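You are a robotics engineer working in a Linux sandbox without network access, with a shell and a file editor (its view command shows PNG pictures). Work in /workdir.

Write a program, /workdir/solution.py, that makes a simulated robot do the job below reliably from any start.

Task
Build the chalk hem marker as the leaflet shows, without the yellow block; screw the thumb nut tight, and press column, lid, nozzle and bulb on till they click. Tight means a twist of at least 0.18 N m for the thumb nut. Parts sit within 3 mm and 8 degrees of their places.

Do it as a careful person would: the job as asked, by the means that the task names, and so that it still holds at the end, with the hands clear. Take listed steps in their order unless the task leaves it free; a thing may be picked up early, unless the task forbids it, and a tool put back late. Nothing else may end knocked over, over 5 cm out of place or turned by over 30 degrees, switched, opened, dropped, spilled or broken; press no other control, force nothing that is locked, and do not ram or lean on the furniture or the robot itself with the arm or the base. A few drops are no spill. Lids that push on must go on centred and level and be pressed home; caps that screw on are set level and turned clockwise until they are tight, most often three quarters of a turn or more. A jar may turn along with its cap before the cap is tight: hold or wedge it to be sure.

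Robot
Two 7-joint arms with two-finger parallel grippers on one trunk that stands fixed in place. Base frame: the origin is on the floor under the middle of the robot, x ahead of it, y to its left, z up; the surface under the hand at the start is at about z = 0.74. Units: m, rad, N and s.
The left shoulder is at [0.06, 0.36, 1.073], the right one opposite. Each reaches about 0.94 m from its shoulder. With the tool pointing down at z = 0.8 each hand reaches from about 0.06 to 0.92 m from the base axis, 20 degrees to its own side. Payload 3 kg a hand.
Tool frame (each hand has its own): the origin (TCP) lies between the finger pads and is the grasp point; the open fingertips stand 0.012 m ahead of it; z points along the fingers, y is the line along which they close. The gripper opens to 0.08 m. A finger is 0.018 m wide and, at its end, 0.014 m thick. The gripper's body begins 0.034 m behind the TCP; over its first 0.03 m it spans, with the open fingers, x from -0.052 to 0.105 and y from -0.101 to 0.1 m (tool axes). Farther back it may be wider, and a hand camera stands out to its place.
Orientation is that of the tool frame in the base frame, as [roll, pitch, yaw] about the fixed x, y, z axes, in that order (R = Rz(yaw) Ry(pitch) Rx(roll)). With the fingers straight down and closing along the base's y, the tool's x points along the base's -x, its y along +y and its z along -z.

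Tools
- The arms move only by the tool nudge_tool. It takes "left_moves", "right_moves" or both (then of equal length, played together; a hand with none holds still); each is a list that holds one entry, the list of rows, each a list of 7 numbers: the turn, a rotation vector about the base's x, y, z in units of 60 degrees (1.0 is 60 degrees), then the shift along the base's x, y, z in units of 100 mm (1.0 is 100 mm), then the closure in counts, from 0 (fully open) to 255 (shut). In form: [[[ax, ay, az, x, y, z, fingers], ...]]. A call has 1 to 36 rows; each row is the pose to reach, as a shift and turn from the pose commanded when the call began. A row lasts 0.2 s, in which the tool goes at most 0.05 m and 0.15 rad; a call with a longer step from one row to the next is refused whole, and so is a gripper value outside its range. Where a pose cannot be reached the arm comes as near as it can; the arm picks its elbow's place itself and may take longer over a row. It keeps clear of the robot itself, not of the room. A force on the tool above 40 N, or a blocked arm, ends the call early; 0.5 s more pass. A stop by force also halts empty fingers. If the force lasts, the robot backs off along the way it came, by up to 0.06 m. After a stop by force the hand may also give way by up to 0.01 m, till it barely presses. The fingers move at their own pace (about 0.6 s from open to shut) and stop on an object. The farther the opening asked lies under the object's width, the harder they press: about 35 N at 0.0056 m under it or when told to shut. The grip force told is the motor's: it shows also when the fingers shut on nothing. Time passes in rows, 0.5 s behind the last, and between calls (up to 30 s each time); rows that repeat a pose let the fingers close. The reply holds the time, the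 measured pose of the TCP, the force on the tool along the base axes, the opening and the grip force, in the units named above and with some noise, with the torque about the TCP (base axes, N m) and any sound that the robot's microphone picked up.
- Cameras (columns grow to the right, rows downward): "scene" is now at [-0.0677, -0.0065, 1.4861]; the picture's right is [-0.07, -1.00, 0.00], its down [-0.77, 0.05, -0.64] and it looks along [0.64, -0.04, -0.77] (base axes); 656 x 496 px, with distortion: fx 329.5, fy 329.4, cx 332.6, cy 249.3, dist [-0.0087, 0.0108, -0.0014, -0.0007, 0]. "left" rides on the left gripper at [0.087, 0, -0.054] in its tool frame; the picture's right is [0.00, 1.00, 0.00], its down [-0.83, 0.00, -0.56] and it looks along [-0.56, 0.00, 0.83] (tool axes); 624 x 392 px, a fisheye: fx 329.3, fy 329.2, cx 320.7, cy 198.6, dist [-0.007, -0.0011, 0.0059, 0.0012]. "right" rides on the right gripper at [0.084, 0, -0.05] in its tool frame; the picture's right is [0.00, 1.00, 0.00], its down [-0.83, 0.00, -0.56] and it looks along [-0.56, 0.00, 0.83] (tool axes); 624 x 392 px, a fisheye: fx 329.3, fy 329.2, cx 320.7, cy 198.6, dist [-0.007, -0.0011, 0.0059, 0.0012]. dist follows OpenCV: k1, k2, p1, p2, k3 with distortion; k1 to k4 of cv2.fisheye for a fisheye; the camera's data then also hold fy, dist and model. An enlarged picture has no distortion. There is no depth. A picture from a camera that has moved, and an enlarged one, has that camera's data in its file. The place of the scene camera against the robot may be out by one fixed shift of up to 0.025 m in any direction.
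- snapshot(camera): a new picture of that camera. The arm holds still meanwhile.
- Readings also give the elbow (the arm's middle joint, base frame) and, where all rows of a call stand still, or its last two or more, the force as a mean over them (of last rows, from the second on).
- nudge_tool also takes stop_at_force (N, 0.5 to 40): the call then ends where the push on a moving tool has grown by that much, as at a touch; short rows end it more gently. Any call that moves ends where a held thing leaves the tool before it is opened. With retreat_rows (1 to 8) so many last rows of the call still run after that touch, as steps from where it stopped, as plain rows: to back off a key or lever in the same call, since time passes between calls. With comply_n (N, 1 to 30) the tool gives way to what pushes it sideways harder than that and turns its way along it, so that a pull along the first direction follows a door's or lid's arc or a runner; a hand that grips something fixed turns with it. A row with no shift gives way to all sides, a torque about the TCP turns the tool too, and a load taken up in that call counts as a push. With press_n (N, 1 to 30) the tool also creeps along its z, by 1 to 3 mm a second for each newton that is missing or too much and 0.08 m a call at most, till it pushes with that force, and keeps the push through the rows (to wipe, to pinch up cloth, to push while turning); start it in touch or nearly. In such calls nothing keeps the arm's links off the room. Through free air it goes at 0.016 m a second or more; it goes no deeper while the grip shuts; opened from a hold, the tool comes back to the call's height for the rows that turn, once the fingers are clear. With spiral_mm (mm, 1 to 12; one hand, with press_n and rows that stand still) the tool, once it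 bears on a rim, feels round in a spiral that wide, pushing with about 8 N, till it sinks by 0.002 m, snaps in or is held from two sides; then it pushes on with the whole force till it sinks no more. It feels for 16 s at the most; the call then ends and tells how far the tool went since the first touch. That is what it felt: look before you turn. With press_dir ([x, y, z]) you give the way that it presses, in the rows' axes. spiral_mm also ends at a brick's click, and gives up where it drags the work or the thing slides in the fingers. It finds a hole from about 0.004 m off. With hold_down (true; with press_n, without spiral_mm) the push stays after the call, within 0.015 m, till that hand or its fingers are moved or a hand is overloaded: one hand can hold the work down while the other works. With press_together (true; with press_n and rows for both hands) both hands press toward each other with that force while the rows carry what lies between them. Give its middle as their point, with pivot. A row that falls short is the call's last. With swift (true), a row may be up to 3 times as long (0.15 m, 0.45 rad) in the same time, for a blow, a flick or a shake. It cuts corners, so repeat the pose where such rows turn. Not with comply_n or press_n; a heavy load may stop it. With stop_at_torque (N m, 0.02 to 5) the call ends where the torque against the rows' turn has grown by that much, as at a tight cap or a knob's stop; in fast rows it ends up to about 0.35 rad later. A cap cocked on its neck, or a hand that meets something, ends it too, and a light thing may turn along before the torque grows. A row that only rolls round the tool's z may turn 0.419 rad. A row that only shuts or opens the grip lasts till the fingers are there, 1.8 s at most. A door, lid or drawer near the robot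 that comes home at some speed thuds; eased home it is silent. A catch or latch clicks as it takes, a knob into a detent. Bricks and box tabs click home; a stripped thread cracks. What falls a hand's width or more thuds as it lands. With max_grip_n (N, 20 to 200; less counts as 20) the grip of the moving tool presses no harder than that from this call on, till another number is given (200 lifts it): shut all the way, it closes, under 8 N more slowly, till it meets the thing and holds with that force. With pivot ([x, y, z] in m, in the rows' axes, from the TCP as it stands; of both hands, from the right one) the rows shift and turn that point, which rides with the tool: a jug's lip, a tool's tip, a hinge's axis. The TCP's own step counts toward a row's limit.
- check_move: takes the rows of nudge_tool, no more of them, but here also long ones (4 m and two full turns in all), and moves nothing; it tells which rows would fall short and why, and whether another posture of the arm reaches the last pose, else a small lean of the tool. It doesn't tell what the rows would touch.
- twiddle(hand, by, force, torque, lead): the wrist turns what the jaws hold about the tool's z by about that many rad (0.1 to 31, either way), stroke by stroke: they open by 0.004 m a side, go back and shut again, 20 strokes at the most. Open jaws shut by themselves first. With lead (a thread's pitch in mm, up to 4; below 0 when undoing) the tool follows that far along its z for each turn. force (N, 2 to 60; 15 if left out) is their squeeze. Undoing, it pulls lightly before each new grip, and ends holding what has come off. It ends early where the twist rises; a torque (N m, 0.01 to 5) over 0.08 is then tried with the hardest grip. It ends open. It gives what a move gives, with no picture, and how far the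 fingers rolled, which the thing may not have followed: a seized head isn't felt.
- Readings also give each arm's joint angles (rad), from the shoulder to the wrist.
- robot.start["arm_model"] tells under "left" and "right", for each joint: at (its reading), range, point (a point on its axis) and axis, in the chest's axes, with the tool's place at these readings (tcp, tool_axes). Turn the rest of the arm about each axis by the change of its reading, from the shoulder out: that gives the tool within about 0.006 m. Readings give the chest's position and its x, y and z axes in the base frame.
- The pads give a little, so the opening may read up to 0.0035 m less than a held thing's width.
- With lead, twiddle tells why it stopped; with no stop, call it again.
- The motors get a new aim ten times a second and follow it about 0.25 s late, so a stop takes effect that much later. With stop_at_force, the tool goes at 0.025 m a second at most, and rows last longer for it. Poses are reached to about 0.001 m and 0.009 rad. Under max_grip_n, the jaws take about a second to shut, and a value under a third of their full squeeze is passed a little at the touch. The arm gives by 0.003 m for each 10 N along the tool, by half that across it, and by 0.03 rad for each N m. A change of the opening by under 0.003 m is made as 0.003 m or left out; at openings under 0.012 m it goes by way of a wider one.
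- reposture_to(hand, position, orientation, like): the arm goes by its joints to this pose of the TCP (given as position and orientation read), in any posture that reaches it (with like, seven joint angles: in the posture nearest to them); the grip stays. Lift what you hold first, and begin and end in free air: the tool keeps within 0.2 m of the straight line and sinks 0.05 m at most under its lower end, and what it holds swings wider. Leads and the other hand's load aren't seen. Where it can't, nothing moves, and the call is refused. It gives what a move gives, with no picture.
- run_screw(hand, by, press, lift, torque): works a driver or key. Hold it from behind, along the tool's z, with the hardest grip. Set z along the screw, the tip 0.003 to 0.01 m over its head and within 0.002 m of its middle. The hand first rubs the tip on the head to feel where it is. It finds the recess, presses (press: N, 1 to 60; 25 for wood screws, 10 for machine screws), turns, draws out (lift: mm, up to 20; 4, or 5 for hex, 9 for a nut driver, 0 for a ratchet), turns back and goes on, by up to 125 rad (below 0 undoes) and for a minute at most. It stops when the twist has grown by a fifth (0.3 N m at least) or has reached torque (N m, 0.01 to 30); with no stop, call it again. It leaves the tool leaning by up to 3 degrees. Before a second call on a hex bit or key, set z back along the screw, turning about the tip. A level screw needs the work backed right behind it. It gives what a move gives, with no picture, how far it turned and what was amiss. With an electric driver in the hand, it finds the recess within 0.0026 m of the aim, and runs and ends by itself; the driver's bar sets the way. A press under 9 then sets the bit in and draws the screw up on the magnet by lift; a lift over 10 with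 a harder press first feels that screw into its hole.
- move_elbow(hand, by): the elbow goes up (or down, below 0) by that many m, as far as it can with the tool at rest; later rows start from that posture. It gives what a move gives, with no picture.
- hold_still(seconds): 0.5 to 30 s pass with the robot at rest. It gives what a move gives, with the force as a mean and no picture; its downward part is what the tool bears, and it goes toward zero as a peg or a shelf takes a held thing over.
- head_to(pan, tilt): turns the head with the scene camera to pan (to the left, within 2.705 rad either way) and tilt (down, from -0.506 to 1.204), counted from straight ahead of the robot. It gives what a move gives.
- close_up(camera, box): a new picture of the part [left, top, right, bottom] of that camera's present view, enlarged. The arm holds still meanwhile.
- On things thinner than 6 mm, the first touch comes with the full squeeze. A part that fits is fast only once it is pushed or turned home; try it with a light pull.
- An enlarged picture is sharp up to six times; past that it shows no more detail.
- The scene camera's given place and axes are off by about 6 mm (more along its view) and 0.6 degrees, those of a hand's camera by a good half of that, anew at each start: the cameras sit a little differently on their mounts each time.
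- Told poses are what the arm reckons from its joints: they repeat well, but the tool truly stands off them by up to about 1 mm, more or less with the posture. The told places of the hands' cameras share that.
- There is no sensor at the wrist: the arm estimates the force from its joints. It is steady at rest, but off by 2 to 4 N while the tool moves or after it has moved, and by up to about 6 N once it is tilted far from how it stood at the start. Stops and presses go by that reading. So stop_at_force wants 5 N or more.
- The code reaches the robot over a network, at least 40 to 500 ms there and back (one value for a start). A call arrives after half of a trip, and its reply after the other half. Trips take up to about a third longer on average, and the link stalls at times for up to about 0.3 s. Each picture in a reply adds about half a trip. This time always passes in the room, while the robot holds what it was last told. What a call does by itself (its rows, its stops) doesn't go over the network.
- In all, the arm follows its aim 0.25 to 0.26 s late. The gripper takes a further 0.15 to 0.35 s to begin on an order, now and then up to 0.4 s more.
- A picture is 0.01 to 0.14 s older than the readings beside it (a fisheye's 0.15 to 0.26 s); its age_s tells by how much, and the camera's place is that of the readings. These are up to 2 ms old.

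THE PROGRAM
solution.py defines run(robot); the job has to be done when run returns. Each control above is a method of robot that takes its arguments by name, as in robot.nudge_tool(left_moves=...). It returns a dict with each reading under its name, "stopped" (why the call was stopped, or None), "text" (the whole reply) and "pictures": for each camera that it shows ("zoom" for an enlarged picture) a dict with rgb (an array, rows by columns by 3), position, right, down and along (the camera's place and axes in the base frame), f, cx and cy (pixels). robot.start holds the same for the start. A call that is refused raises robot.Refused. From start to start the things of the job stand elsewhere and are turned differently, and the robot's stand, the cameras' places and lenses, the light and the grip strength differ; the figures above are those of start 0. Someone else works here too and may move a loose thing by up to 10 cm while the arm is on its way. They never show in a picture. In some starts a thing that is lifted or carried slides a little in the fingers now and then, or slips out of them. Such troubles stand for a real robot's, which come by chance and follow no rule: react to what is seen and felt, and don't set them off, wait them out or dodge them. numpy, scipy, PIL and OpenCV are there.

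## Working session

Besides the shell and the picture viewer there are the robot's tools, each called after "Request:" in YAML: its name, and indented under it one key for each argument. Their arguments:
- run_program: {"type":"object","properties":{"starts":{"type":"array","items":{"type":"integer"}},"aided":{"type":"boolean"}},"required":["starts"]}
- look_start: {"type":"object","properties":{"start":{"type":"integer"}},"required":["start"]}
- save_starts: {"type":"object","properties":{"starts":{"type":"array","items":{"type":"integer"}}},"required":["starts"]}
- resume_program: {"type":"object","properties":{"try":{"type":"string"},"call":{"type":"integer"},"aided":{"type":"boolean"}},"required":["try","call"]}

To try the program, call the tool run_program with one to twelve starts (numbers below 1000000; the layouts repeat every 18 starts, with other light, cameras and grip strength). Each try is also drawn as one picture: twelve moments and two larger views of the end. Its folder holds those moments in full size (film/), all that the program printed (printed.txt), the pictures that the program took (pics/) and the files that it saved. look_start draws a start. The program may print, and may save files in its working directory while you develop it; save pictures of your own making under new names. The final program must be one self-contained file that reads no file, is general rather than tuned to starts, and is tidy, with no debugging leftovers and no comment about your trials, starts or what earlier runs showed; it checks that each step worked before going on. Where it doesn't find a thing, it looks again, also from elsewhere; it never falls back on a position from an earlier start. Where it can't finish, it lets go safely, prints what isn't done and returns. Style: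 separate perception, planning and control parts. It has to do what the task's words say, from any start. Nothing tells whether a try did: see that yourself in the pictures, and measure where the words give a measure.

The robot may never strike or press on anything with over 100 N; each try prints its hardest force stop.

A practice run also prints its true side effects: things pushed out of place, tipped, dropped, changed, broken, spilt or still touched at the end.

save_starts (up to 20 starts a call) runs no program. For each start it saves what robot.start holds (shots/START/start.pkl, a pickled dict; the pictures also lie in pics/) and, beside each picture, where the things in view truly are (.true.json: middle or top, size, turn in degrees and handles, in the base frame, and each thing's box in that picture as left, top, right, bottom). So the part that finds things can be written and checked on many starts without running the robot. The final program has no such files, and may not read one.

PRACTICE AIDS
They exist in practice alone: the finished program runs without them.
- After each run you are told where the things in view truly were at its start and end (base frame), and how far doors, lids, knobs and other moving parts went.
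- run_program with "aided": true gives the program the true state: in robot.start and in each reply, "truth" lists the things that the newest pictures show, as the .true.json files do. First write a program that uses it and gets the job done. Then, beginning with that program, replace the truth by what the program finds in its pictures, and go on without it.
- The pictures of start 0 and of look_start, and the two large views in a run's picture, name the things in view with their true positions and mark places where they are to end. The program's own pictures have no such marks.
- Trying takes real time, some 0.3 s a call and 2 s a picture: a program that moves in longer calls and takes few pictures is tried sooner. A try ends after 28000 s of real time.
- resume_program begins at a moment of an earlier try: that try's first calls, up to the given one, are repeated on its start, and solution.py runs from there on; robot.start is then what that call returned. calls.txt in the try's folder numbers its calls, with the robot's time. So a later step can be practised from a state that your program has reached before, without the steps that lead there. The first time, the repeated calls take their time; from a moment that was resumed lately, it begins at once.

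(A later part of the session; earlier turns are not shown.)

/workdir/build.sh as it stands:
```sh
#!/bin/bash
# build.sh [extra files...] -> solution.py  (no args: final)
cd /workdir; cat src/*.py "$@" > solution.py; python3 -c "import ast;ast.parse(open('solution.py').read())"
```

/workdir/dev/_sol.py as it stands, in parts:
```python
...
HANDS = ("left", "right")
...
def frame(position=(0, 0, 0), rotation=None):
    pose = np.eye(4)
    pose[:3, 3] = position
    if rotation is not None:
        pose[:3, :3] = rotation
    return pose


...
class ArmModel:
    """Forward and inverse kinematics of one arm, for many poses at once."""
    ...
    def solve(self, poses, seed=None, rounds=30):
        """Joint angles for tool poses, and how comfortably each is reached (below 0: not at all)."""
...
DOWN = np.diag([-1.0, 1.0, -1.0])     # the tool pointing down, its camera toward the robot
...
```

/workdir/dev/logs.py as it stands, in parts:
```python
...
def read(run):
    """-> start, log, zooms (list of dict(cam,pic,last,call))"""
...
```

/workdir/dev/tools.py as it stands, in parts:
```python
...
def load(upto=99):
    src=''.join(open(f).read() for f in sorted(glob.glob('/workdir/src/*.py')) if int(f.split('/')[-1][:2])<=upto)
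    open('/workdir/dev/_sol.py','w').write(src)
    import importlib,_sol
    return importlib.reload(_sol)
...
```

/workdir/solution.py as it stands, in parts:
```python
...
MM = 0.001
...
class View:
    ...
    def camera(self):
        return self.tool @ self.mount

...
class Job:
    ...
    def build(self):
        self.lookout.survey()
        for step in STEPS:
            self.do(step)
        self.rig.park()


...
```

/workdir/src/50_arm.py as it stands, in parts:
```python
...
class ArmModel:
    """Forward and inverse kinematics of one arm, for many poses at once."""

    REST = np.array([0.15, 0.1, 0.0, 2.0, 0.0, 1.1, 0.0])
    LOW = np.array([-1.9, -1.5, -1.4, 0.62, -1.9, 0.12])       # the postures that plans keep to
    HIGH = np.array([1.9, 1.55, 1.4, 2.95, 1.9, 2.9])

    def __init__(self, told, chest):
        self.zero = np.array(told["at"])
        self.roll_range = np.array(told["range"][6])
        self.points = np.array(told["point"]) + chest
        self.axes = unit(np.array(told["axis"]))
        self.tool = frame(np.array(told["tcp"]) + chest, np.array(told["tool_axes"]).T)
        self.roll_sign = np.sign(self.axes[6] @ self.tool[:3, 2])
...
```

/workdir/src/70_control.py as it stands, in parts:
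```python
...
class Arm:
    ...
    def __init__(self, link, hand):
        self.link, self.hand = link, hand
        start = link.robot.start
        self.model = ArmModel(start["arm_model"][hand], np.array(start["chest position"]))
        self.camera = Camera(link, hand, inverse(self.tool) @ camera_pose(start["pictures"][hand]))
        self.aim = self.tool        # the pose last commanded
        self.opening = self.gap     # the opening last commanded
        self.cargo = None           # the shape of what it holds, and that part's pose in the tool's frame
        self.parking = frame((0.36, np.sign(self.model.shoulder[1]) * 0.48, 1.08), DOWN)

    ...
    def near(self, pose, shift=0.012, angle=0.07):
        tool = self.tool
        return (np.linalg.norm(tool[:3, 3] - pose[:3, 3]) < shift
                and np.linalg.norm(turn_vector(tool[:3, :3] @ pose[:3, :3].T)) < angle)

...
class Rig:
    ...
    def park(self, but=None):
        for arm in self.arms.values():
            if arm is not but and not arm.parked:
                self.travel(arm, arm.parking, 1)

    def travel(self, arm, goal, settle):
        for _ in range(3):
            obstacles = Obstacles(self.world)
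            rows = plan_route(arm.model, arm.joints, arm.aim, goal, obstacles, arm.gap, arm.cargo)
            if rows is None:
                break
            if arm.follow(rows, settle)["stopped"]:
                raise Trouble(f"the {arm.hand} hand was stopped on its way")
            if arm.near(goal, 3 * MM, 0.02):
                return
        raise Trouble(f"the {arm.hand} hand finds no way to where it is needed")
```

```bash
cd /workdir; cat src/85_handle.py src/90_job.py dev/tail.py dev/replay.py dev/lg.py dev/logs.py dev/t8.py
```

```text
# =============================================================================
# Handling
# =============================================================================

TOUCH = 8       # the force (N) that counts as meeting something


class Handler:
    """Picks parts up, puts them down and fits them."""

    def __init__(self, rig, lookout):
        self.rig, self.lookout, self.world = rig, lookout, rig.world

    def approach(self, name):
        """Plans a transfer and brings the open hand behind its grasp, with the part seen from there."""
        transfer = None
        for _ in range(5):
            busy = next((hand for hand, arm in self.rig.arms.items() if not arm.parked), None)
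            transfer = transfer or plan_transfer(self.rig.models, self.world, name, busy)
            if not transfer:
                raise Trouble(f"there is no way to take the {name}")
            arm = self.rig.arms[transfer.hand]
            NOTE("plan", name, transfer.hand, transfer.final, round(transfer.cost, 1), "slant", round(angle_between(transfer.pick[:3, 2], -Z) / DEG), round(angle_between((transfer.goal @ transfer.grip.tool)[:3, 2], -Z) / DEG), "tcp", (transfer.grip.tool[:3, 3] / MM).round(1))
            arm.opening = transfer.opening
            self.rig.go(arm, backed(transfer.pick, BACK_OFF))
            if not self.lookout.inspect(arm, name):
                raise Trouble(f"the {name} is not where it was")
            transfer = adapted(transfer, arm.model, self.world, name)
            if transfer and arm.near(backed(transfer.pick, BACK_OFF), 0.01, 0.15):
                return transfer
        raise Trouble(f"the {name} does not keep still")

    def grasp(self, arm, name, transfer):
        arm.opening = transfer.opening
        arm.follow(straight(arm.aim, backed(transfer.pick, BACK_OFF - 0.015), 0.02))
        if arm.creep(transfer.pick, TOUCH) and not arm.near(transfer.pick, 2 * MM):
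            arm.follow(straight(arm.aim, backed(arm.aim, BACK_OFF), 0.02))
            raise Trouble(f"the fingers met something on the way to the {name}")
        arm.set_fingers(0)
        NOTE("grasp", name, arm.gap, arm.reading("finger_force"), arm.reading("wrist_force"))
        if not -5 * MM < arm.gap - transfer.grip.width < 2 * MM:
            self.release(arm, transfer.opening, backed(arm.aim, BACK_OFF))
            raise Trouble(f"the fingers did not close on the {name}")
        arm.cargo = SHAPES[name], inverse(transfer.grip.tool)
        del self.world.poses[name]
        arm.follow(straight(arm.aim, shifted(arm.aim, 0.025 * Z), 0.01))

    def release(self, arm, opening, retreat):
        arm.set_fingers(opening)
        arm.cargo = None
        arm.follow(straight(arm.aim, retreat, 0.015), SETTLE)

    def set_down(self, arm, name, transfer):
        shape = SHAPES[name]
        self.rig.go(arm, shifted(transfer.goal @ transfer.grip.tool, 0.02 * Z))
        view = arm.picture(carry(arm.tool @ arm.cargo[1], shape.corners), 20)
        held = fit_held(name, arm.cargo[1], view, self.world.screens())
        NOTE("held", name, round(held.support, 2), DELTA(arm.cargo[1], held.pose))
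        DRAW(view, [(shape, view.tool @ held.pose)], f"{name} {held.support:.2f}")
        tool = transfer.goal @ inverse(held.pose)
        arm.follow(straight(arm.aim, shifted(tool, 0.008 * Z), 0.01))
        touched = arm.creep(shifted(tool, -0.002 * Z), 6, 1.5 * MM)
        NOTE("set down", touched, DELTA(tool, arm.tool))
        self.world.poses[name] = self.world.rested(shape, settled(name, arm.tool @ held.pose))
        self.release(arm, min(transfer.grip.width + 2 * RELEASE, OPEN), backed(arm.aim, BACK_OFF))

    def fit(self, arm, step, transfer):
        """Brings the held part onto its guide and down it, fixes it and lets go."""
        def tool_at(height):
            seat = nearest_spin(seat_of(step, self.world), step.symmetry, transfer.goal)
            return shifted(seat, height * Z) @ inverse(arm.cargo[1])

        entry = step.entry * MM
        hover = tool_at(entry + HOVER)
        self.rig.go(arm, shifted(hover, -0.012 * unit(hover[:3, 0] * (1, 1, 0))))
        self.lookout.sight_seat(arm, step)
        arm.follow(straight(arm.aim, tool_at(entry + HOVER), 0.01))
        arm.trim(tool_at(entry + 3 * MM))
        NOTE("trim", DELTA(tool_at(entry + 3 * MM), arm.tool), DELTA(tool_at(entry + 3 * MM), arm.aim))
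        goal = step.drop * MM if step.drop else -3 * MM
        met = arm.creep(shifted(arm.aim, (goal - entry - 3 * MM) * Z), TOUCH, 2 * MM)
        height = (arm.tool - tool_at(0))[2, 3]
        NOTE("down", met, DELTA(tool_at(0), arm.tool), arm.reading("wrist_force"), SOUND(self.rig.link.readings))
        if step.fixing == "screws":
            for _ in range(3):
                reply = self.rig.link.call("twiddle", hand=arm.hand, by=20, force=20, torque=0.25, lead=1.0)
                arm.aim = arm.tool
                NOTE("twiddle", DELTA(tool_at(0), arm.tool), EXTRA(reply))
                if reply["stopped"]:
                    break
        elif height > max(entry - 2 * MM, goal + 3 * MM):
            raise Trouble(f"the {step.name} did not go in")
        if step.fixing == "clicks":
            reply = arm.follow([arm.aim] * 8, press_n=25, press_dir=[0, 0, -1])
            NOTE("press", DELTA(tool_at(0), arm.tool), arm.reading("wrist_force"), EXTRA(reply))
        self.world.poses[step.name] = tool_at(0) @ arm.cargo[1]
        self.world.built.append(step.name)
        self.release(arm, transfer.grip.width + RELEASE, shifted(arm.aim, (entry + HOVER + 0.02 - height) * Z))
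        self.lookout.check_seat(arm, step)


def settled(name, pose):
    """The pose into which a part that is let go on the board tips."""
    rest = max(attitudes(name), key=lambda rotation: rotation[2] @ pose[2, :3])
    return turned(pose, swing(pose[:3, :3] @ rest[2], Z), carry(pose, SHAPES[name].middle)) if SYMMETRY[name] != ROUND or rest[2, 2] > 0.99 else pose


# =============================================================================
# The job
# =============================================================================

class Job:
    def __init__(self, robot):
        self.rig = Rig(robot)
        self.world = self.rig.world
        self.lookout = Lookout(self.rig)
        self.handler = Handler(self.rig, self.lookout)

    def do(self, step):
        while step.name not in self.world.built:
            transfer = self.handler.approach(step.name)
            arm = self.rig.arms[transfer.hand]
            self.handler.grasp(arm, step.name, transfer)
            if transfer.final:
                self.handler.fit(arm, step, transfer)
            else:
                self.handler.set_down(arm, step.name, transfer)

    def build(self):
        self.lookout.survey()
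        for step in STEPS:
            self.do(step)
        self.rig.park()


def run(robot):
    try:
        Job(robot).build()
    except Trouble as trouble:
        print(f"Not done: {trouble}.")


# ---- development only ----
import pickle as _pickle, time as _time, traceback as _tb
class _Recorder:
    def __init__(s, robot):
        s._r=robot; s.start=robot.start; s.Refused=robot.Refused; s.log=[]; s.t0=_time.time()
    def __getattr__(s,name):
        f=getattr(s._r,name)
        def g(**k):
            try: r=f(**k)
            except s.Refused as e:
                s.log.append((name,k,str(e))); raise
            q=dict(r); q['pictures']={c:{a:b for a,b in p.items() if a!='rgb'} for c,p in r.get('pictures',{}).items()}
            s.log.append((name,k,q)); return r
        return g
_run=run
def run(robot):
    rec=_Recorder(robot)
    globals()['REC']=rec
    try: _run(rec)
    finally:
        _pickle.dump((robot.start,rec.log),open('log.pkl','wb'))
        print('real %.0f s, cpu %.0f s'%(_time.time()-rec.t0,_time.process_time()))
_N=[0]
def NOTE(*a): print('[%d]'%(len(REC.log)),*a,flush=True)
def DELTA(a,b):
    return 'd%s r%s'%(' '.join('%.1f'%v for v in (b-a)[:3,3]*1e3),' '.join('%.1f'%v for v in turn_vector(b[:3,:3]@a[:3,:3].T)/DEG))
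def EXTRA(r): return {k:v for k,v in r.items() if not k.startswith(('left_','right_','chest','head','pictures','text','clock','truth')) and v is not None}
SOUND=EXTRA
def DRAW(view,bodies,label):
    im=np.ascontiguousarray(np.clip(view.image*1.2,0,255).astype(np.uint8))
    for i,(sh,T) in enumerate(bodies):
        if len(sh.edge_ends)<3 or sh is SHAPES['leaflet'] or not view.inside(view.project(carry(T,sh.probes))).any(): continue
        l=outline(sh,T,view,[b for j,b in enumerate(bodies) if j!=i],count=150)
        for q,r in zip(l.pixels,l.rim): cv2.circle(im,(int(q[0]*16),int(q[1]*16)),16,(0,255,0) if r else (255,0,255),-1,cv2.LINE_AA,4)
    im=np.ascontiguousarray(im[::-1,::-1]); cv2.putText(im,label,(5,28),0,.9,(255,255,0),2,cv2.LINE_AA)
    cv2.imwrite('d%03d_%d.jpg'%(len(REC.log),_N[0]),im[...,::-1]); _N[0]+=1
_do=Job.do
def _do_marked(self,step):
    r=self.rig
    st=dict(start=r.link.robot.start,readings={k:v for k,v in r.link.readings.items() if k!='pictures'},board=r.world.board,poses=r.world.poses,built=r.world.built,scene=(r.scene.mount,r.scene.grey),
        arms={h:(a.camera.mount,a.camera.grey,a.aim,a.opening) for h,a in r.arms.items()},call=len(REC.log))
    if step.name not in r.world.built:
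        _pickle.dump(st,open('cp_%s.pkl'%step.name.split()[0],'wb')); NOTE('=====',step.name,'t=%.0f'%r.link.readings['clock'])
    _do(self,step)
Job.do=_do_marked
"""replay(run, upto=None, current=True) -> (module, exception): runs a try's solution (or the current one) on its logged replies."""
from logs import *
import types,traceback,os
class Done(BaseException): pass
class Robot:
    class Refused(Exception): pass
    def __init__(s,run,upto=None):
        s.start,s.log,Z=read(run); s.i=0; s.upto=upto or len(s.log)
    def __getattr__(s,name):
        def f(**k):
            if s.i>=s.upto: raise Done()
            n,kk,r=s.log[s.i]; s.i+=1
            if n!=name: print('diverged at',s.i,n,name); raise Done()
            if isinstance(r,str): raise s.Refused(r)
            return r
        return f
def replay(run,upto=None,current=False,hook=None):
    path='/workdir/solution.py' if current else '/workdir/runs/%s/solution.py'%run
    src=open(path).read().split('# ---- development only ----')[0]
    m=types.ModuleType('sol'); sys.modules['sol']=m; exec(compile(src,path,'exec'),m.__dict__)
    r=Robot(run,upto); m.REC=r
    for k in 'NOTE DRAW DELTA EXTRA SOUND'.split(): setattr(m,k,lambda *a:None)
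    if hook: hook(m)
    try: m.Job(r).build() if hasattr(m,'Job') else m.run(r)
    except BaseException as e:
        fr={}; tb=e.__traceback__
        while tb: fr[tb.tb_frame.f_code.co_name]=tb.tb_frame.f_locals; tb=tb.tb_next
        if not isinstance(e,Done): print('EXC',repr(e))
        return m,fr
    return m,None
from logs import *
s,log=pickle.load(open(glob.glob('/workdir/runs/%s*/log.pkl'%sys.argv[1])[0],'rb'))
a,b=(int(x) for x in sys.argv[2:4]) if len(sys.argv)>2 else (0,9999)
for i,(n,k,r) in enumerate(log,1):
    if not a<=i<=b or n=='close_up': continue
    if isinstance(r,str): print(i,n,'REFUSED',r); continue
    h=k.get('hand') or ('left' if 'left_moves' in k else 'right')
    ex={x:v for x,v in r.items() if not x.startswith(('left_','right_','chest','head','pictures','text','clock','truth','stopped in','right joints','left joints')) and v is not None}
    print(i,n[:5],h[0],len(k.get(h+'_moves',[[]])[0]),{x:v for x,v in k.items() if 'moves' not in x and x!='hand'} or '','t%.1f'%r['clock'],r[h+'_position'],'F',r[h+'_wrist_force'],'M',r[h+'_ft_torque'],'gap',r[h+'_finger_gap'],r[h+'_finger_force'],np.round(r[h+'_joint angles'],1) if len(sys.argv)>4 else '',ex or '')
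from tools import *
from scipy.spatial.transform import Rotation as _R
def read(run):
    """-> start, log, zooms (list of dict(cam,pic,last,call))"""
    run=run if run.startswith('/') else '/workdir/runs/'+run
    s,log=pickle.load(open(run+'/log.pkl','rb'))
    files=sorted(glob.glob(run+'/pics/*_zoom.png')); Z=[]; last=s
    for i,(n,k,r) in enumerate(log):
        if isinstance(r,str): continue
        if 'left_position' in r: last=r
        if n=='close_up':
            p=r['pictures']['zoom']
            if len(Z)<len(files): p['rgb']=cv2.imread(files[len(Z)])[...,::-1].copy()
            Z.append(dict(cam=k['camera'],pic=p,last=last,call=i,box=k['box']))
    return s,log,Z
def toolpose(r,h):
    T=np.eye(4); T[:3,3]=r[h+'_position']; T[:3,:3]=_R.from_euler('xyz',r[h+'_orientation']).as_matrix(); return T
def truth_of(n):
    t={}
    for f in sorted(glob.glob('/workdir/shots/%d/pics/*.true.json'%(n%18))):
        d=json.load(open(f)); d=d if isinstance(d,list) else d.get('things',d)
        for o in d: t[o['name']]=o
    return t
from logs import *
S=load(60)
from _sol import *
from multiprocessing import Pool
W=pickle.load(open('worlds.pkl','rb'))
import os
ONLY=os.environ.get('ONLY')
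def job(n):
    st=pickle.load(open('/workdir/shots/%d/start.pkl'%n,'rb'))
    models={h:ArmModel(st['arm_model'][h],np.array(st['chest position'])) for h in HANDS}
    w=World(W[n][0]); w.poses.update(W[n][1]); line='%2d'%n; hand=None; T0=time.time()
    for step in STEPS:
        if ONLY and step.name not in ONLY: w.poses[step.name]=seat_of(step,w); continue
        for k in range(4):
            t0=time.time(); t=plan_transfer(models,w,step.name,hand)
            if t is None: line+=' [%s NONE]'%step.name; break
            hand=t.hand; put=t.goal@t.grip.tool
            sl=lambda T:angle_between(T[:3,2],-Z)/DEG
            line+=' %s%s:%s%.0f/%.0f'%(step.name[:3],'' if t.final else '*',hand[0].upper(),sl(t.pick),sl(put))+('c%.1f'%t.cost if t.cost>2.5 else '')
            if time.time()-t0>4: line+='(%.0fs)'%(time.time()-t0)
            if t.final: break
            g=t.goal
            w.poses[step.name]=w.rested(SHAPES[step.name],level(g)) if g[2,2]>.8 else g
        w.poses[step.name]=seat_of(step,w)
    print(line,'%.0fs'%(time.time()-T0),flush=True)
if __name__=='__main__':
    Pool(2).map(job,[int(a) for a in sys.argv[1:]] or range(18),1)
```

```bash
cd /workdir; ls runs runs/010_start4; head -5 runs/010_start4/calls.txt; tail -3 runs/010_start4/calls.txt; cat runs/010_start4/printed.txt; cat dev/tools.py | head -20
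```

```text
runs:
002_start0
003_start0
004_start0
005_start0
006_start0
006_start3
006_start7
007_start1
007_start10
007_start2
007_start4
007_start5
007_start6
007_start8
007_start9
008_start11
008_start12
008_start13
008_start14
008_start15
008_start16
008_start17
009_start0
009_start11
009_start14
009_start17
010_start0
010_start4

runs/010_start4:
calls.txt
cp_blue.pkl
cp_column.pkl
d023_0.jpg
d029_1.jpg
d036_2.jpg
film
film.png
log.pkl
pics
printed.txt
solution.py
1 2.5 s nudge_tool
2 5.0 s nudge_tool
3 5.3 s close_up
4 5.9 s close_up
5 6.2 s close_up
37 70.8 s nudge_tool
38 71.9 s nudge_tool
39 73.1 s nudge_tool
left camera: support 0.68 [ 0.2 -2.5 -1. ]
right camera: support 0.68 [-2.2 -0.3 -2.4]
[21] ===== column t=33
[21] plan column right True 0.3 slant 0 0 tcp [  0.   0. 105.]
[23] inspect column (np.float64(0.94), array([ 0.9, -0.4,  0.5]), 0.3)
[26] grasp column 0.0138 24.3 [0.5, 1.4, 3.2]
[29] held column 0.94 d-0.7 0.5 -1.3 r-0.3 -0.4 -0.3
[29] guide base 0.91 78 d0.2 -0.6 0.2 r-0.2 0.1 0.3
[31] trim d-0.1 -0.1 -0.3 r0.0 0.1 -0.0 d0.0 0.0 0.0 r0.0 0.0 0.0
[32] down True d0.7 0.1 3.0 r0.1 0.2 -0.0 [0.9, 4.4, 2.9] {'stopped': "stopped in row 11 (right hand): the force on the tool changed by as much as was asked; the commanded pose now lies on the row's line, as far along as the tool got", "right joints allow a turn about the tool's z of": [2.269, -4.712], 'stopped in row 11 (right hand)': "the force on the tool changed by as much as was asked; the commanded pose now lies on the row's line, as far along as the tool got"}
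[33] press d0.5 0.4 1.7 r0.4 -0.2 0.0 [-7.5, 1.8, 24.2] {"right joints allow a turn about the tool's z of": [2.269, -4.712], 'heard': 'snap'}
[36] seated column 0.95 393 d-0.2 -0.0 1.9 r0.1 -0.1 -0.3
[36] ===== blue block t=65
[36] plan blue block left True 1.2 slant 1 0 tcp [ 0.  0. 29.]
Not done: the right hand finds no way to where it is needed.
real 115 s, cpu 16 s
import sys,glob,pickle,json,time
sys.path.insert(0,'/workdir/dev')
def load(upto=99):
    src=''.join(open(f).read() for f in sorted(glob.glob('/workdir/src/*.py')) if int(f.split('/')[-1][:2])<=upto)
    open('/workdir/dev/_sol.py','w').write(src)
    import importlib,_sol
    return importlib.reload(_sol)
import numpy as np, cv2
def campose(p):
    R=np.array([p['right'],p['down'],p['along']],float).T
    u,_,v=np.linalg.svd(R); T=np.eye(4); T[:3,:3]=u@v; T[:3,3]=p['position']; return T
def overlay(S,view,bodies,scale=1,crop=True,raw=None,count=500):
    im=np.clip(view.image if raw is None else raw,0,255).astype(np.uint8)
    im=cv2.resize(im,None,fx=scale,fy=scale,interpolation=cv2.INTER_CUBIC); P=[]
    for i,(sh,T) in enumerate(bodies):
        l=S.outline(sh,T,view,[b for j,b in enumerate(bodies) if j!=i],count=count)
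        for p,r in zip(l.pixels,l.rim):
            q=(p+0.5)*scale-0.5; P.append(q)
            cv2.circle(im,(int(q[0]*16),int(q[1]*16)),10,(0,255,0) if r else (255,0,255),-1,cv2.LINE_AA,4)
    if crop and P:
```

```bash
cd /workdir/dev; export OMP_NUM_THREADS=1 OPENBLAS_NUM_THREADS=1; cat > t.py <<'E'
from logs import *
S=load(60)
from _sol import *
st=pickle.load(open('/workdir/shots/0/start.pkl','rb'))
for h in HANDS:
    m=ArmModel(st['arm_model'][h],np.array(st['chest position'])); s=np.sign(m.shoulder[1])
    for p in [(0.36,.48,1.08),(.42,.52,1.05),(.40,.56,1.05),(.42,.55,1.0),(.45,.55,1.02),(.38,.6,1.0)]:
        j,c=m.solve(frame(np.array(p)*(1,s,1),DOWN)); print(h,p,j.round(2),c.round(2))
E
python3 t.py
```

```text
left (0.36, 0.48, 1.08) [[-0.23 -0.74 -0.14  2.71 -0.1   1.17 -0.29]] [0.24]
left (0.42, 0.52, 1.05) [[-0.26 -0.45 -0.16  2.58 -0.08  1.01 -0.35]] [0.37]
left (0.4, 0.56, 1.05) [[-0.34 -0.45 -0.19  2.58 -0.1   1.01 -0.45]] [0.37]
left (0.42, 0.55, 1.0) [[-0.31 -0.33 -0.17  2.62 -0.08  0.85 -0.43]] [0.33]
left (0.45, 0.55, 1.02) [[-0.28 -0.28 -0.17  2.51 -0.06  0.91 -0.41]] [0.44]
left (0.38, 0.6, 1.0) [[-0.43 -0.36 -0.22  2.64 -0.1   0.85 -0.57]] [0.31]
right (0.36, 0.48, 1.08) [[-0.23 -0.74 -0.14  2.71 -0.1   1.17 -0.29]] [0.24]
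right (0.42, 0.52, 1.05) [[-0.26 -0.45 -0.16  2.58 -0.08  1.01 -0.35]] [0.37]
right (0.4, 0.56, 1.05) [[-0.34 -0.45 -0.19  2.58 -0.1   1.01 -0.45]] [0.37]
right (0.42, 0.55, 1.0) [[-0.31 -0.33 -0.17  2.62 -0.08  0.85 -0.43]] [0.33]
right (0.45, 0.55, 1.02) [[-0.28 -0.28 -0.17  2.51 -0.06  0.91 -0.41]] [0.44]
right (0.38, 0.6, 1.0) [[-0.43 -0.36 -0.22  2.64 -0.1   0.85 -0.57]] [0.31]
```

```bash
cd /workdir; python3 - <<'E'
import re
def sub(f,a,b):
    s=open(f).read(); assert a in s,(f,a); open(f,'w').write(s.replace(a,b))
sub('src/50_arm.py','[1.9, 1.55, 1.4, 2.95, 1.9, 2.9]','[1.9, 1.55, 1.4, 2.7, 1.9, 2.9]')
sub('src/70_control.py','frame((0.36, np.sign(self.model.shoulder[1]) * 0.48, 1.08), DOWN)','frame((0.43, np.sign(self.model.shoulder[1]) * 0.54, 1.04), DOWN)')
sub('src/70_control.py','''self.travel(arm, arm.parking, 1)

    def travel(self, arm, goal, settle):''','''self.travel(arm, arm.parking, 1, 0.03)

    def travel(self, arm, goal, settle, tolerance=3 * MM):''')
sub('src/70_control.py','if arm.near(goal, 3 * MM, 0.02):','if arm.near(goal, tolerance, 7 * tolerance):')
E
cat > resume.py <<'E'
"""python3 resume.py RUN PART -> dev solution.py that goes on from that checkpoint; prints the call to resume at."""
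import sys,pickle,base64,zlib,subprocess,glob,numpy as np
run,part=sys.argv[1:3]
st=pickle.load(open(glob.glob('/workdir/runs/%s*/cp_%s.pkl'%(run,part))[0],'rb'))
s=dict(st['start']); s.pop('truth',None); s['pictures']={c:dict(p,rgb=p['rgb'].shape) for c,p in s['pictures'].items()}; st['start']=s
st['readings'].pop('truth',None)
blob=base64.b64encode(zlib.compress(pickle.dumps(st))).decode()
open('/workdir/dev/_resume.py','w').write('_CP=%r\n'%blob+'''
def _resumed(rec):
    import base64,zlib
    st=_pickle.loads(zlib.decompress(base64.b64decode(_CP))); now=rec.start
    for p in st['start']['pictures'].values(): p['rgb']=np.zeros(p['rgb'],np.uint8)
    rec.start=st['start']; rec.base=st['call']
    job=Job(rec); r=job.rig; r.link.readings=now if 'left_position' in now else st['readings']
    r.world.board=st['board']; r.world.poses=st['poses']; r.world.built=st['built']; r.scene.mount,r.scene.grey=st['scene']
    for h,a in r.arms.items(): a.camera.mount,a.camera.grey,a.aim,a.opening=st['arms'][h]
    job.lookout.survey=lambda:None
    _RESUME_HOOK(job,st)
    global Job_
    real=Job
    globals()['Job']=lambda robot:job
    try: _run0(rec)
    finally: globals()['Job']=real
_run0=_run; _run=_resumed
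''')
subprocess.run(['/workdir/build.sh','dev/tail.py','dev/_resume.py']+sys.argv[3:]); print('call',st['call'])
E
python3 - <<'E'
def sub(f,a,b):
    s=open(f).read(); assert a in s,(f,a); open(f,'w').write(s.replace(a,b))
f='/workdir/dev/tail.py'
sub(f,"s.log=[];","s.log=[]; s.base=0;")
sub(f,"print('[%d]'%(len(REC.log))","print('[%d]'%(len(REC.log)+REC.base)")
sub(f,"'d%03d_%d.jpg'%(len(REC.log),","'d%03d_%d.jpg'%(len(REC.log)+REC.base,")
sub(f,"call=len(REC.log))","call=len(REC.log)+REC.base)")
sub(f,"_pickle.dump((robot.start,rec.log)","_pickle.dump((rec.start,rec.log)")
sub(f,"'clock','truth'))","'clock','truth','stopped in','left joints','right joints'))")
sub(f,"return {k:v for k,v in r.items() if not","return {k:(v[:70] if isinstance(v,str) and k=='stopped' and 'force on the tool changed' in v else v) for k,v in r.items() if not")
open(f,'a').write("def _RESUME_HOOK(job,st): pass\nnp.set_printoptions(legacy='1.25',suppress=True)\n")
E
./build.sh dev/tail.py; python3 -c "import solution"
```

```text
(no output)
```

Request:
run_program:
  starts: [4,1,12,16]
  aided: true

```text
start 4: the program ran to its end; ended at 135 s after 64 calls; force stops 0; side effects: none; picture: runs/011_start4/film.png
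truly, at the start (base frame, m): hem marker base middle [0.583, -0.05, 0.763], turned -91.0 degrees; blue gauge block middle [0.674, 0.311, 0.763], turned 129.0 degrees; red gauge block middle [0.565, 0.168, 0.756], turned 99.0 degrees; marker carriage middle [0.419, -0.07, 0.764], turned 157.0 degrees; top sleeve middle [0.394, 0.065, 0.76], turned -103.0 degrees; chalk jar middle [0.53, -0.166, 0.77], turned -122.0 degrees; chalk sieve middle [0.589, -0.368, 0.755], turned 57.0 degrees; feed pipe middle [0.508, -0.348, 0.759], turned -8.0 degrees; scale column middle [0.637, 0.099, 0.811], turned -91.0 degrees; thumb nut middle [0.713, 0.194, 0.753], turned 40.0 degrees; jar lid middle [0.433, -0.424, 0.756], turned -71.0 degrees; fan nozzle middle [0.503, -0.426, 0.76], turned -158.0 degrees; puffer bulb middle [0.698, 0.12, 0.766], turned -91.0 degrees; yellow gauge block middle [0.638, 0.189, 0.759], turned -81.0 degrees; hem marker work board middle [0.543, -0.05, 0.75], turned -91.0 degrees
truly, at the end (base frame, m): hem marker base middle [0.584, -0.05, 0.763], turned -91.0 degrees; blue gauge block middle [0.595, -0.098, 0.795], turned 89.0 degrees; red gauge block middle [0.602, -0.061, 0.77], turned 90.0 degrees; marker carriage middle [0.419, -0.07, 0.764], turned 157.0 degrees; top sleeve middle [0.394, 0.065, 0.76], turned -103.0 degrees; chalk jar middle [0.53, -0.166, 0.77], turned -122.0 degrees; chalk sieve middle [0.589, -0.368, 0.755], turned 57.0 degrees; feed pipe middle [0.508, -0.348, 0.759], turned -8.0 degrees; scale column middle [0.595, -0.099, 0.826], turned -91.0 degrees; thumb nut middle [0.713, 0.194, 0.753], turned 40.0 degrees; jar lid middle [0.433, -0.424, 0.756], turned -71.0 degrees; fan nozzle middle [0.503, -0.426, 0.76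], turned -158.0 degrees; puffer bulb middle [0.698, 0.121, 0.766], turned -91.0 degrees; hem marker work board middle [0.544, -0.05, 0.75], turned -91.0 degrees; hem marker leaflet middle [0.877, -0.001, 0.873], turned -96.0 degrees; yellow gauge block middle [0.638, 0.189, 0.759], turned -81.0 degrees
left camera: support 0.67 [ 0.2 -2.5 -1. ]
right camera: support 0.70 [-2.2 -0.3 -2.4]
[21] ===== column t=38
[21] plan column right True 0.3 slant 0 0 tcp [  0.   0. 105.]
[23] inspect column (0.96, array([ 1. , -0.6,  0.6]), 0.4)
[26] grasp column 0.0138 23.7 [0.9, 1.7, 0.4]
[29] held column 0.96 d-0.0 0.8 -1.2 r-0.5 -0.5 -0.3
[29] guide base 0.98 79 d0.5 -1.0 0.2 r-0.2 0.1 0.4
[34] trim d0.3 -0.4 0.0 r0.0 0.2 -0.0 d0.0 0.8 0.0 r0.0 -0.0 0.0
[35] down True d0.1 0.7 3.3 r0.0 0.2 -0.0 [-0.4, 2.4, 0.7] {'stopped': 'stopped in row 12 (right hand): the force on the tool changed by as mu'}
[36] press d0.3 0.9 1.0 r0.3 -0.1 0.0 [-8.5, -3.1, 23.7] {'heard': 'snap'}
[39] seated column 0.93 392 d-0.3 0.4 2.0 r0.1 -0.1 -0.2
[39] ===== blue block t=76
[39] plan blue block left True 1.2 slant 1 0 tcp [ 0.  0. 29.]
[42] inspect blue block (0.93, array([ 0.2, -0.7,  0.4]), 0.4)
[45] grasp blue block 0.0257 24.2 [1.1, 1.4, 0.4]
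[48] held blue block 0.89 d-0.6 0.0 4.3 r-0.1 -0.1 -0.1
[48] guide column 0.94 206 d-0.8 0.1 0.1 r0.1 0.1 0.0
[53] trim d0.1 -0.4 0.3 r-0.0 0.0 0.0 d-0.2 0.5 0.0 r-0.0 0.0 0.0
[54] down False d0.5 -0.0 47.6 r-0.0 -0.1 0.0 [1.7, 0.9, 0.3] {}
[57] seated blue block 0.87 206 d-0.8 0.6 -0.9 r0.6 2.5 0.5
[57] ===== red block t=119
[57] plan red block left True 1.2 slant 1 0 tcp [ 0.  0. 17.]
[59] inspect red block (0.94, array([ 0.8, -0.6,  0.3]), 0.8)
[62] grasp red block 0.0257 23.8 [0.3, 0.7, 0.6]
Not done: the left hand was stopped on its way.
real 270 s, cpu 22 s

start 1: the program ran to its end; ended at 66 s after 33 calls; force stops 0; side effects: hem column is still touched; picture: runs/011_start1/film.png
truly, at the start (base frame, m): hem marker base middle [0.682, 0.056, 0.763], turned -91.0 degrees; blue gauge block middle [0.468, 0.281, 0.758], turned 67.0 degrees; red gauge block middle [0.655, 0.438, 0.756], turned 74.0 degrees; marker carriage middle [0.519, 0.048, 0.764], turned 165.0 degrees; top sleeve middle [0.531, 0.24, 0.76], turned 8.0 degrees; chalk jar middle [0.568, -0.109, 0.77], turned -18.0 degrees; chalk sieve middle [0.719, -0.154, 0.755], turned -79.0 degrees; feed pipe middle [0.73, -0.27, 0.759], turned 29.0 degrees; scale column middle [0.735, 0.204, 0.811], turned -91.0 degrees; thumb nut middle [0.513, 0.419, 0.754], turned 20.0 degrees; jar lid middle [0.568, -0.231, 0.756], turned 179.0 degrees; fan nozzle middle [0.524, -0.28, 0.76], turned -173.0 degrees; puffer bulb middle [0.781, -0.1, 0.766], turned -110.0 degrees; yellow gauge block middle [0.737, 0.294, 0.759], turned -81.0 degrees; hem marker work board middle [0.642, 0.056, 0.75], turned -91.0 degrees
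truly, at the end (base frame, m): hem marker base middle [0.682, 0.056, 0.763], turned -91.0 degrees; blue gauge block middle [0.468, 0.281, 0.758], turned 67.0 degrees; red gauge block middle [0.655, 0.438, 0.756], turned 74.0 degrees; marker carriage middle [0.519, 0.048, 0.764], turned 165.0 degrees; top sleeve middle [0.531, 0.24, 0.76], turned 8.0 degrees; chalk jar middle [0.568, -0.109, 0.77], turned -18.0 degrees; chalk sieve middle [0.719, -0.154, 0.755], turned -79.0 degrees; feed pipe middle [0.73, -0.27, 0.759], turned 29.0 degrees; scale column middle [0.692, 0.006, 0.84], turned 179.0 degrees; thumb nut middle [0.513, 0.419, 0.754], turned 20.0 degrees; jar lid middle [0.568, -0.231, 0.756], turned 179.0 degrees; fan nozzle middle [0.524, -0.28, 0.76], turned -173.0 degrees; puffer bulb middle [0.781, -0.1, 0.766], turned -110.0 degrees; hem marker work board middle [0.642, 0.056, 0.75], turned -91.0 degrees; hem marker leaflet middle [0.952, 0.1, 0.873], turned -92.0 degrees; yellow gauge block middle [0.737, 0.294, 0.759], turned -81.0 degrees
left camera: support 0.60 [-1.2  0.2  7.3]
right camera: support 0.73 [-1.1 -0.3 -1.7]
[21] ===== column t=38
[21] plan column left True 0.2 slant 0 0 tcp [  0.   0. 105.]
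[24] inspect column (0.97, array([-0.4,  0.3,  0.3]), 0.5)
[27] grasp column 0.0137 39.3 [-1.6, 1.4, 1.0]
[30] held column 0.91 d0.3 0.5 -1.0 r-0.2 -0.1 0.1
[30] guide base 0.96 103 d-0.6 -0.7 0.1 r-0.0 0.2 -0.0
[32] trim d-0.2 0.1 -0.0 r-0.3 0.0 0.0 d0.0 0.0 0.0 r-0.0 0.0 0.0
[33] down True d0.2 -0.1 15.8 r-0.3 0.0 0.0 [0.6, 1.5, 1.7] {'stopped': 'stopped in row 5 (left hand): the force on the tool changed by as much'}
Not done: the column did not go in.
real 143 s, cpu 20 s

start 12: the program ran to its end; ended at 408 s after 176 calls; force stops 0; side effects: none; picture: runs/011_start12/film.png
truly, at the start (base frame, m): hem marker base middle [0.537, -0.036, 0.763], turned -88.0 degrees; blue gauge block middle [0.357, 0.218, 0.763], turned 162.0 degrees; red gauge block middle [0.43, 0.209, 0.756], turned -98.0 degrees; marker carriage middle [0.406, 0.11, 0.764], turned 177.0 degrees; top sleeve middle [0.568, 0.161, 0.76], turned -64.0 degrees; chalk jar middle [0.356, -0.09, 0.77], turned -13.0 degrees; chalk sieve middle [0.477, -0.243, 0.755], turned 72.0 degrees; feed pipe middle [0.355, -0.283, 0.759], turned -174.0 degrees; scale column middle [0.582, 0.116, 0.811], turned -88.0 degrees; thumb nut middle [0.549, 0.289, 0.754], turned 107.0 degrees; jar lid middle [0.383, -0.371, 0.756], turned 1.0 degrees; fan nozzle middle [0.597, -0.368, 0.76], turned -176.0 degrees; puffer bulb middle [0.625, -0.12, 0.766], turned 129.0 degrees; yellow gauge block middle [0.579, 0.206, 0.759], turned -78.0 degrees; hem marker work board middle [0.497, -0.037, 0.75], turned -88.0 degrees; hem marker leaflet middle [0.812, 0.065, 0.873], turned -94.0 degrees
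truly, at the end (base frame, m): hem marker base middle [0.537, -0.036, 0.763], turned -88.0 degrees; blue gauge block middle [0.55, -0.084, 0.795], turned 91.0 degrees; red gauge block middle [0.55, -0.083, 0.816], turned -88.0 degrees; marker carriage middle [0.539, -0.038, 0.837], turned -88.0 degrees; top sleeve middle [0.55, -0.083, 0.864], turned -178.0 degrees; chalk jar middle [0.553, -0.039, 0.848], turned -22.0 degrees; chalk sieve middle [0.553, -0.037, 0.859], turned -61.0 degrees; feed pipe middle [0.355, -0.283, 0.759], turned -174.0 degrees; scale column middle [0.55, -0.083, 0.826], turned -178.0 degrees; thumb nut middle [1.07, -0.387, 0.755], turned 154.0 degrees; jar lid middle [0.553, -0.038, 0.868], turned 49.0 degrees; fan nozzle middle [0.597, -0.368, 0.76], turned -176.0 degrees; puffer bulb middle [0.625, -0.121, 0.766], turned 129.0 degrees; hem marker work board middle [0.497, -0.037, 0.75], turned -88.0 degrees
 0 0 tcp [ 0.  0. 14.]
[107] inspect nut (0.85, array([0.7, 0.4, 1.4]), 0.7)
[110] grasp nut 0.0286 31.3 [-0.9, 0.5, 1.4]
[113] held nut 0.76 d-1.3 0.0 -0.7 r0.0 0.8 -0.3
[113] guide column 0.76 95 d0.9 -1.1 -0.1 r0.1 0.0 0.1
[116] trim d-0.1 -0.0 -0.2 r-0.2 -0.0 -0.3 d0.4 0.2 0.0 r-0.0 0.0 -0.0
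[117] down True d0.4 0.1 13.0 r-0.2 -0.0 -0.3 [-0.6, -0.3, 1.8] {'stopped': 'stopped in row 5 (left hand): the force on the tool changed by as much'}
[118] twiddle d1.7 -0.6 10.9 r1.0 0.2 79.8 {'stopped': 'the grip shut on nothing', 'heard': 'thud', 'fingers rolled': 1.745, 'strokes': 2}
[121] seated nut 0.03 351 d-0.3 0.0 -0.4 r-1.1 -0.1 -0.0
[121] ===== jar t=281
[121] plan jar left True 0.4 slant 0 1 tcp [ 0.  0. 35.]
[123] inspect jar (0.75, array([1. , 1.2, 2.6]), 0.3)
[126] grasp jar 0.0311 30.3 [-0.7, -0.6, 1.1]
[129] held jar 0.82 d-1.2 -0.1 -0.3 r0.1 -0.1 -0.0
[129] guide carriage 0.63 205 d-0.9 1.4 -0.1 r1.1 0.3 0.5
[134] trim d0.2 0.1 -0.2 r-0.0 0.0 0.1 d0.2 0.3 0.0 r0.0 0.0 0.0
[135] down True d-0.1 -0.2 0.9 r-0.4 0.0 0.0 [0.0, -0.5, 2.3] {'stopped': 'stopped in row 10 (left hand): the force on the tool changed by as muc'}
[138] seated jar 0.8 348 d0.5 0.6 0.4 r-1.6 -0.2 -0.5
[138] ===== sieve t=316
[138] plan sieve right True 1.1 slant 12 11 tcp [-0.6  0.  17.9]
[142] inspect sieve (0.86, array([2.5, 0.3, 1.3]), 0.1)
[145] grasp sieve 0.0184 31.4 [-0.7, -0.8, 0.7]
[148] held sieve 0.92 d-0.2 0.0 -0.4 r0.0 0.6 0.0
[148] guide jar 0.84 273 d-1.1 -1.3 -0.7 r0.7 0.2 -0.0
[153] trim d0.2 0.0 0.2 r0.2 -0.2 0.1 d-0.1 0.2 0.0 r0.0 0.0 -0.0
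[154] down False d0.2 0.1 13.3 r0.2 -0.2 0.1 [-1.5, 0.6, 1.0] {}
[157] seated sieve 0.85 265 d0.0 0.5 0.4 r-1.6 -0.2 0.4
[157] ===== lid t=361
[157] plan lid right True 1.4 slant 33 34 tcp [ 1.6  0.  18.5]
[159] inspect lid (0.8, array([ 2.2, -0.1,  2.2]), 0.1)
[162] grasp lid 0.0336 30.8 [-0.2, -0.9, 1.9]
[165] held lid 0.82 d0.1 -0.0 0.7 r-0.1 0.3 0.4
[165] guide jar 0.79 264 d0.4 0.8 0.4 r0.3 0.0 -0.0
[168] trim d-0.2 -0.0 0.5 r-0.1 -0.1 -0.5 d-0.6 0.0 0.0 r-0.0 -0.0 -0.0
[169] down True d0.3 0.4 0.8 r0.0 -0.2 -0.1 [-0.7, -0.5, 4.6] {'stopped': 'stopped in row 9 (right hand): the force on the tool changed by as muc'}
[170] press d1.6 1.6 -3.5 r-0.1 -0.4 -0.1 [-3.9, -4.1, 23.2] {'heard': 'snap'}
[173] seated lid 0.82 359 d-0.3 -0.4 -0.2 r-1.6 0.3 -0.1
[173] ===== nozzle t=396
[173] plan nozzle right False 2.5 slant 34 56 tcp [ 9.9  0.  41.7]
Not done: the right hand finds no way to where it is needed.
real 771 s, cpu 44 s

start 16: the program ran to its end; ended at 173 s after 78 calls; force stops 0; side effects: hem carriage is still touched; picture: runs/011_start16/film.png
truly, at the start (base frame, m): hem marker base middle [0.729, -0.052, 0.763], turned -90.0 degrees; blue gauge block middle [0.834, 0.183, 0.763], turned -124.0 degrees; red gauge block middle [0.64, 0.241, 0.756], turned 128.0 degrees; marker carriage middle [0.593, -0.1, 0.764], turned 71.0 degrees; top sleeve middle [0.577, 0.113, 0.76], turned -44.0 degrees; chalk jar middle [0.533, -0.219, 0.77], turned 162.0 degrees; chalk sieve middle [0.573, -0.334, 0.755], turned -137.0 degrees; feed pipe middle [0.688, -0.27, 0.759], turned -175.0 degrees; scale column middle [0.78, 0.098, 0.811], turned -90.0 degrees; thumb nut middle [0.537, 0.244, 0.754], turned 7.0 degrees; jar lid middle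 [0.702, -0.368, 0.756], turned -82.0 degrees; fan nozzle middle [0.775, -0.425, 0.76], turned 72.0 degrees; puffer bulb middle [0.827, -0.166, 0.766], turned 70.0 degrees; yellow gauge block middle [0.78, 0.188, 0.759], turned -80.0 degrees; hem marker work board middle [0.689, -0.052, 0.75], turned -90.0 degrees
truly, at the end (base frame, m): hem marker base middle [0.729, -0.052, 0.763], turned -90.0 degrees; blue gauge block middle [0.741, -0.1, 0.795], turned -90.0 degrees; red gauge block middle [0.741, -0.1, 0.816], turned -1.0 degrees; marker carriage middle [0.708, -0.112, 0.919], turned 0.0 degrees; top sleeve middle [0.577, 0.113, 0.76], turned -44.0 degrees; chalk jar middle [0.533, -0.219, 0.77], turned 162.0 degrees; chalk sieve middle [0.574, -0.334, 0.755], turned -137.0 degrees; feed pipe middle [0.688, -0.27, 0.759], turned -175.0 degrees; scale column middle [0.741, -0.1, 0.826], turned 0.0 degrees; thumb nut middle [0.537, 0.244, 0.754], turned 7.0 degrees; jar lid middle [0.702, -0.368, 0.756], turned -82.0 degrees; fan nozzle middle [0.775, -0.425, 0.76], turned 72.0 degrees; puffer bulb middle [0.827, -0.166, 0.766], turned 70.0 degrees; hem marker work board middle [0.689, -0.052, 0.75], turned -90.0 degrees; hem marker leaflet middle [1.027, -0.135, 0.873], turned -74.0 degrees; yellow gauge block middle [0.78, 0.188, 0.759], turned -80.0 degrees
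left camera: support 0.68 [ 2.5 -1.5 -0.8]
right camera: support 0.67 [-2.8 -0.9 -0.3]
[21] ===== column t=37
[21] plan column left True 0.6 slant 12 12 tcp [ -0.6   0.  104.9]
[24] inspect column (0.84, array([-0.4, -3.2,  0.2]), 1.2)
[27] grasp column 0.0137 44.1 [0.0, 0.4, 1.9]
[30] held column 0.89 d1.6 0.9 -2.1 r-0.6 -0.5 0.1
[30] guide base 0.91 78 d0.5 -0.9 0.3 r-0.0 -0.1 -0.2
[32] trim d0.2 0.0 0.0 r-0.1 0.0 0.0 d0.0 0.0 0.0 r-0.0 -0.0 -0.0
[33] down True d-0.2 -0.2 3.3 r0.0 0.0 -0.1 [-1.0, 0.7, 1.3] {'stopped': 'stopped in row 12 (left hand): the force on the tool changed by as muc'}
[34] press d-0.2 -0.6 2.2 r0.0 -0.0 -0.1 [-8.7, 7.1, 25.0] {'heard': 'snap'}
[37] seated column 0.73 395 d0.3 0.1 1.0 r0.2 -1.1 0.1
[37] ===== blue block t=74
[37] plan blue block left True 1.2 slant 11 13 tcp [-0.6  0.  28.9]
[39] inspect blue block (0.92, array([ 0.4, -2.5,  1.5]), 1.4)
[42] grasp blue block 0.0255 44.4 [0.1, 0.1, 1.3]
[45] held blue block 0.82 d-0.4 -0.1 -0.8 r0.1 -1.5 -0.1
[45] guide column 0.93 191 d-0.8 0.2 1.0 r0.0 1.3 0.0
[47] trim d-0.1 -0.1 -0.4 r0.4 -0.1 0.1 d0.0 0.0 0.0 r0.0 -0.0 0.0
[48] down False d-0.3 -0.1 47.7 r0.4 -0.1 0.1 [-0.6, -0.6, 1.3] {}
[51] seated blue block 0.84 220 d-0.6 0.5 -0.9 r0.1 1.7 -0.0
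[51] ===== red block t=108
[51] plan red block left True 1.4 slant 12 12 tcp [ 0.6  0.  16.9]
[53] inspect red block (0.9, array([ 0.6, -2.1,  1.2]), 0.4)
[56] grasp red block 0.0252 43.9 [0.8, -0.6, 0.7]
[59] held red block 0.86 d-0.0 -0.2 -1.2 r0.3 0.2 -0.1
[59] guide column 0.6 220 d0.6 -0.8 0.0 r-0.1 0.1 0.3
[64] trim d-0.6 -0.1 -0.5 r-0.3 -0.2 -0.2 d-0.3 0.2 0.0 r-0.0 0.0 0.0
[65] down False d-0.8 -0.2 34.0 r-0.3 -0.2 -0.2 [-0.8, 0.6, 1.4] {}
[68] seated red block 0.95 210 d-2.6 -0.2 -0.9 r-0.3 0.6 -1.0
[68] ===== carriage t=146
[68] plan carriage right True 0.9 slant 1 0 tcp [ 0.  0. 31.]
[72] inspect carriage (0.89, array([ 1.8, -1.8,  1.2]), 1.2)
[75] grasp carriage 0.027 44.0 [-0.6, 0.2, 1.2]
[78] held carriage 0.57 d-0.3 -0.4 -0.3 r0.8 0.6 0.1
[78] guide column 0.0 0 d0.0 0.0 0.0 r-0.1 -0.2 0.0
Not done: the column is not where it was.
real 347 s, cpu 28 s
```

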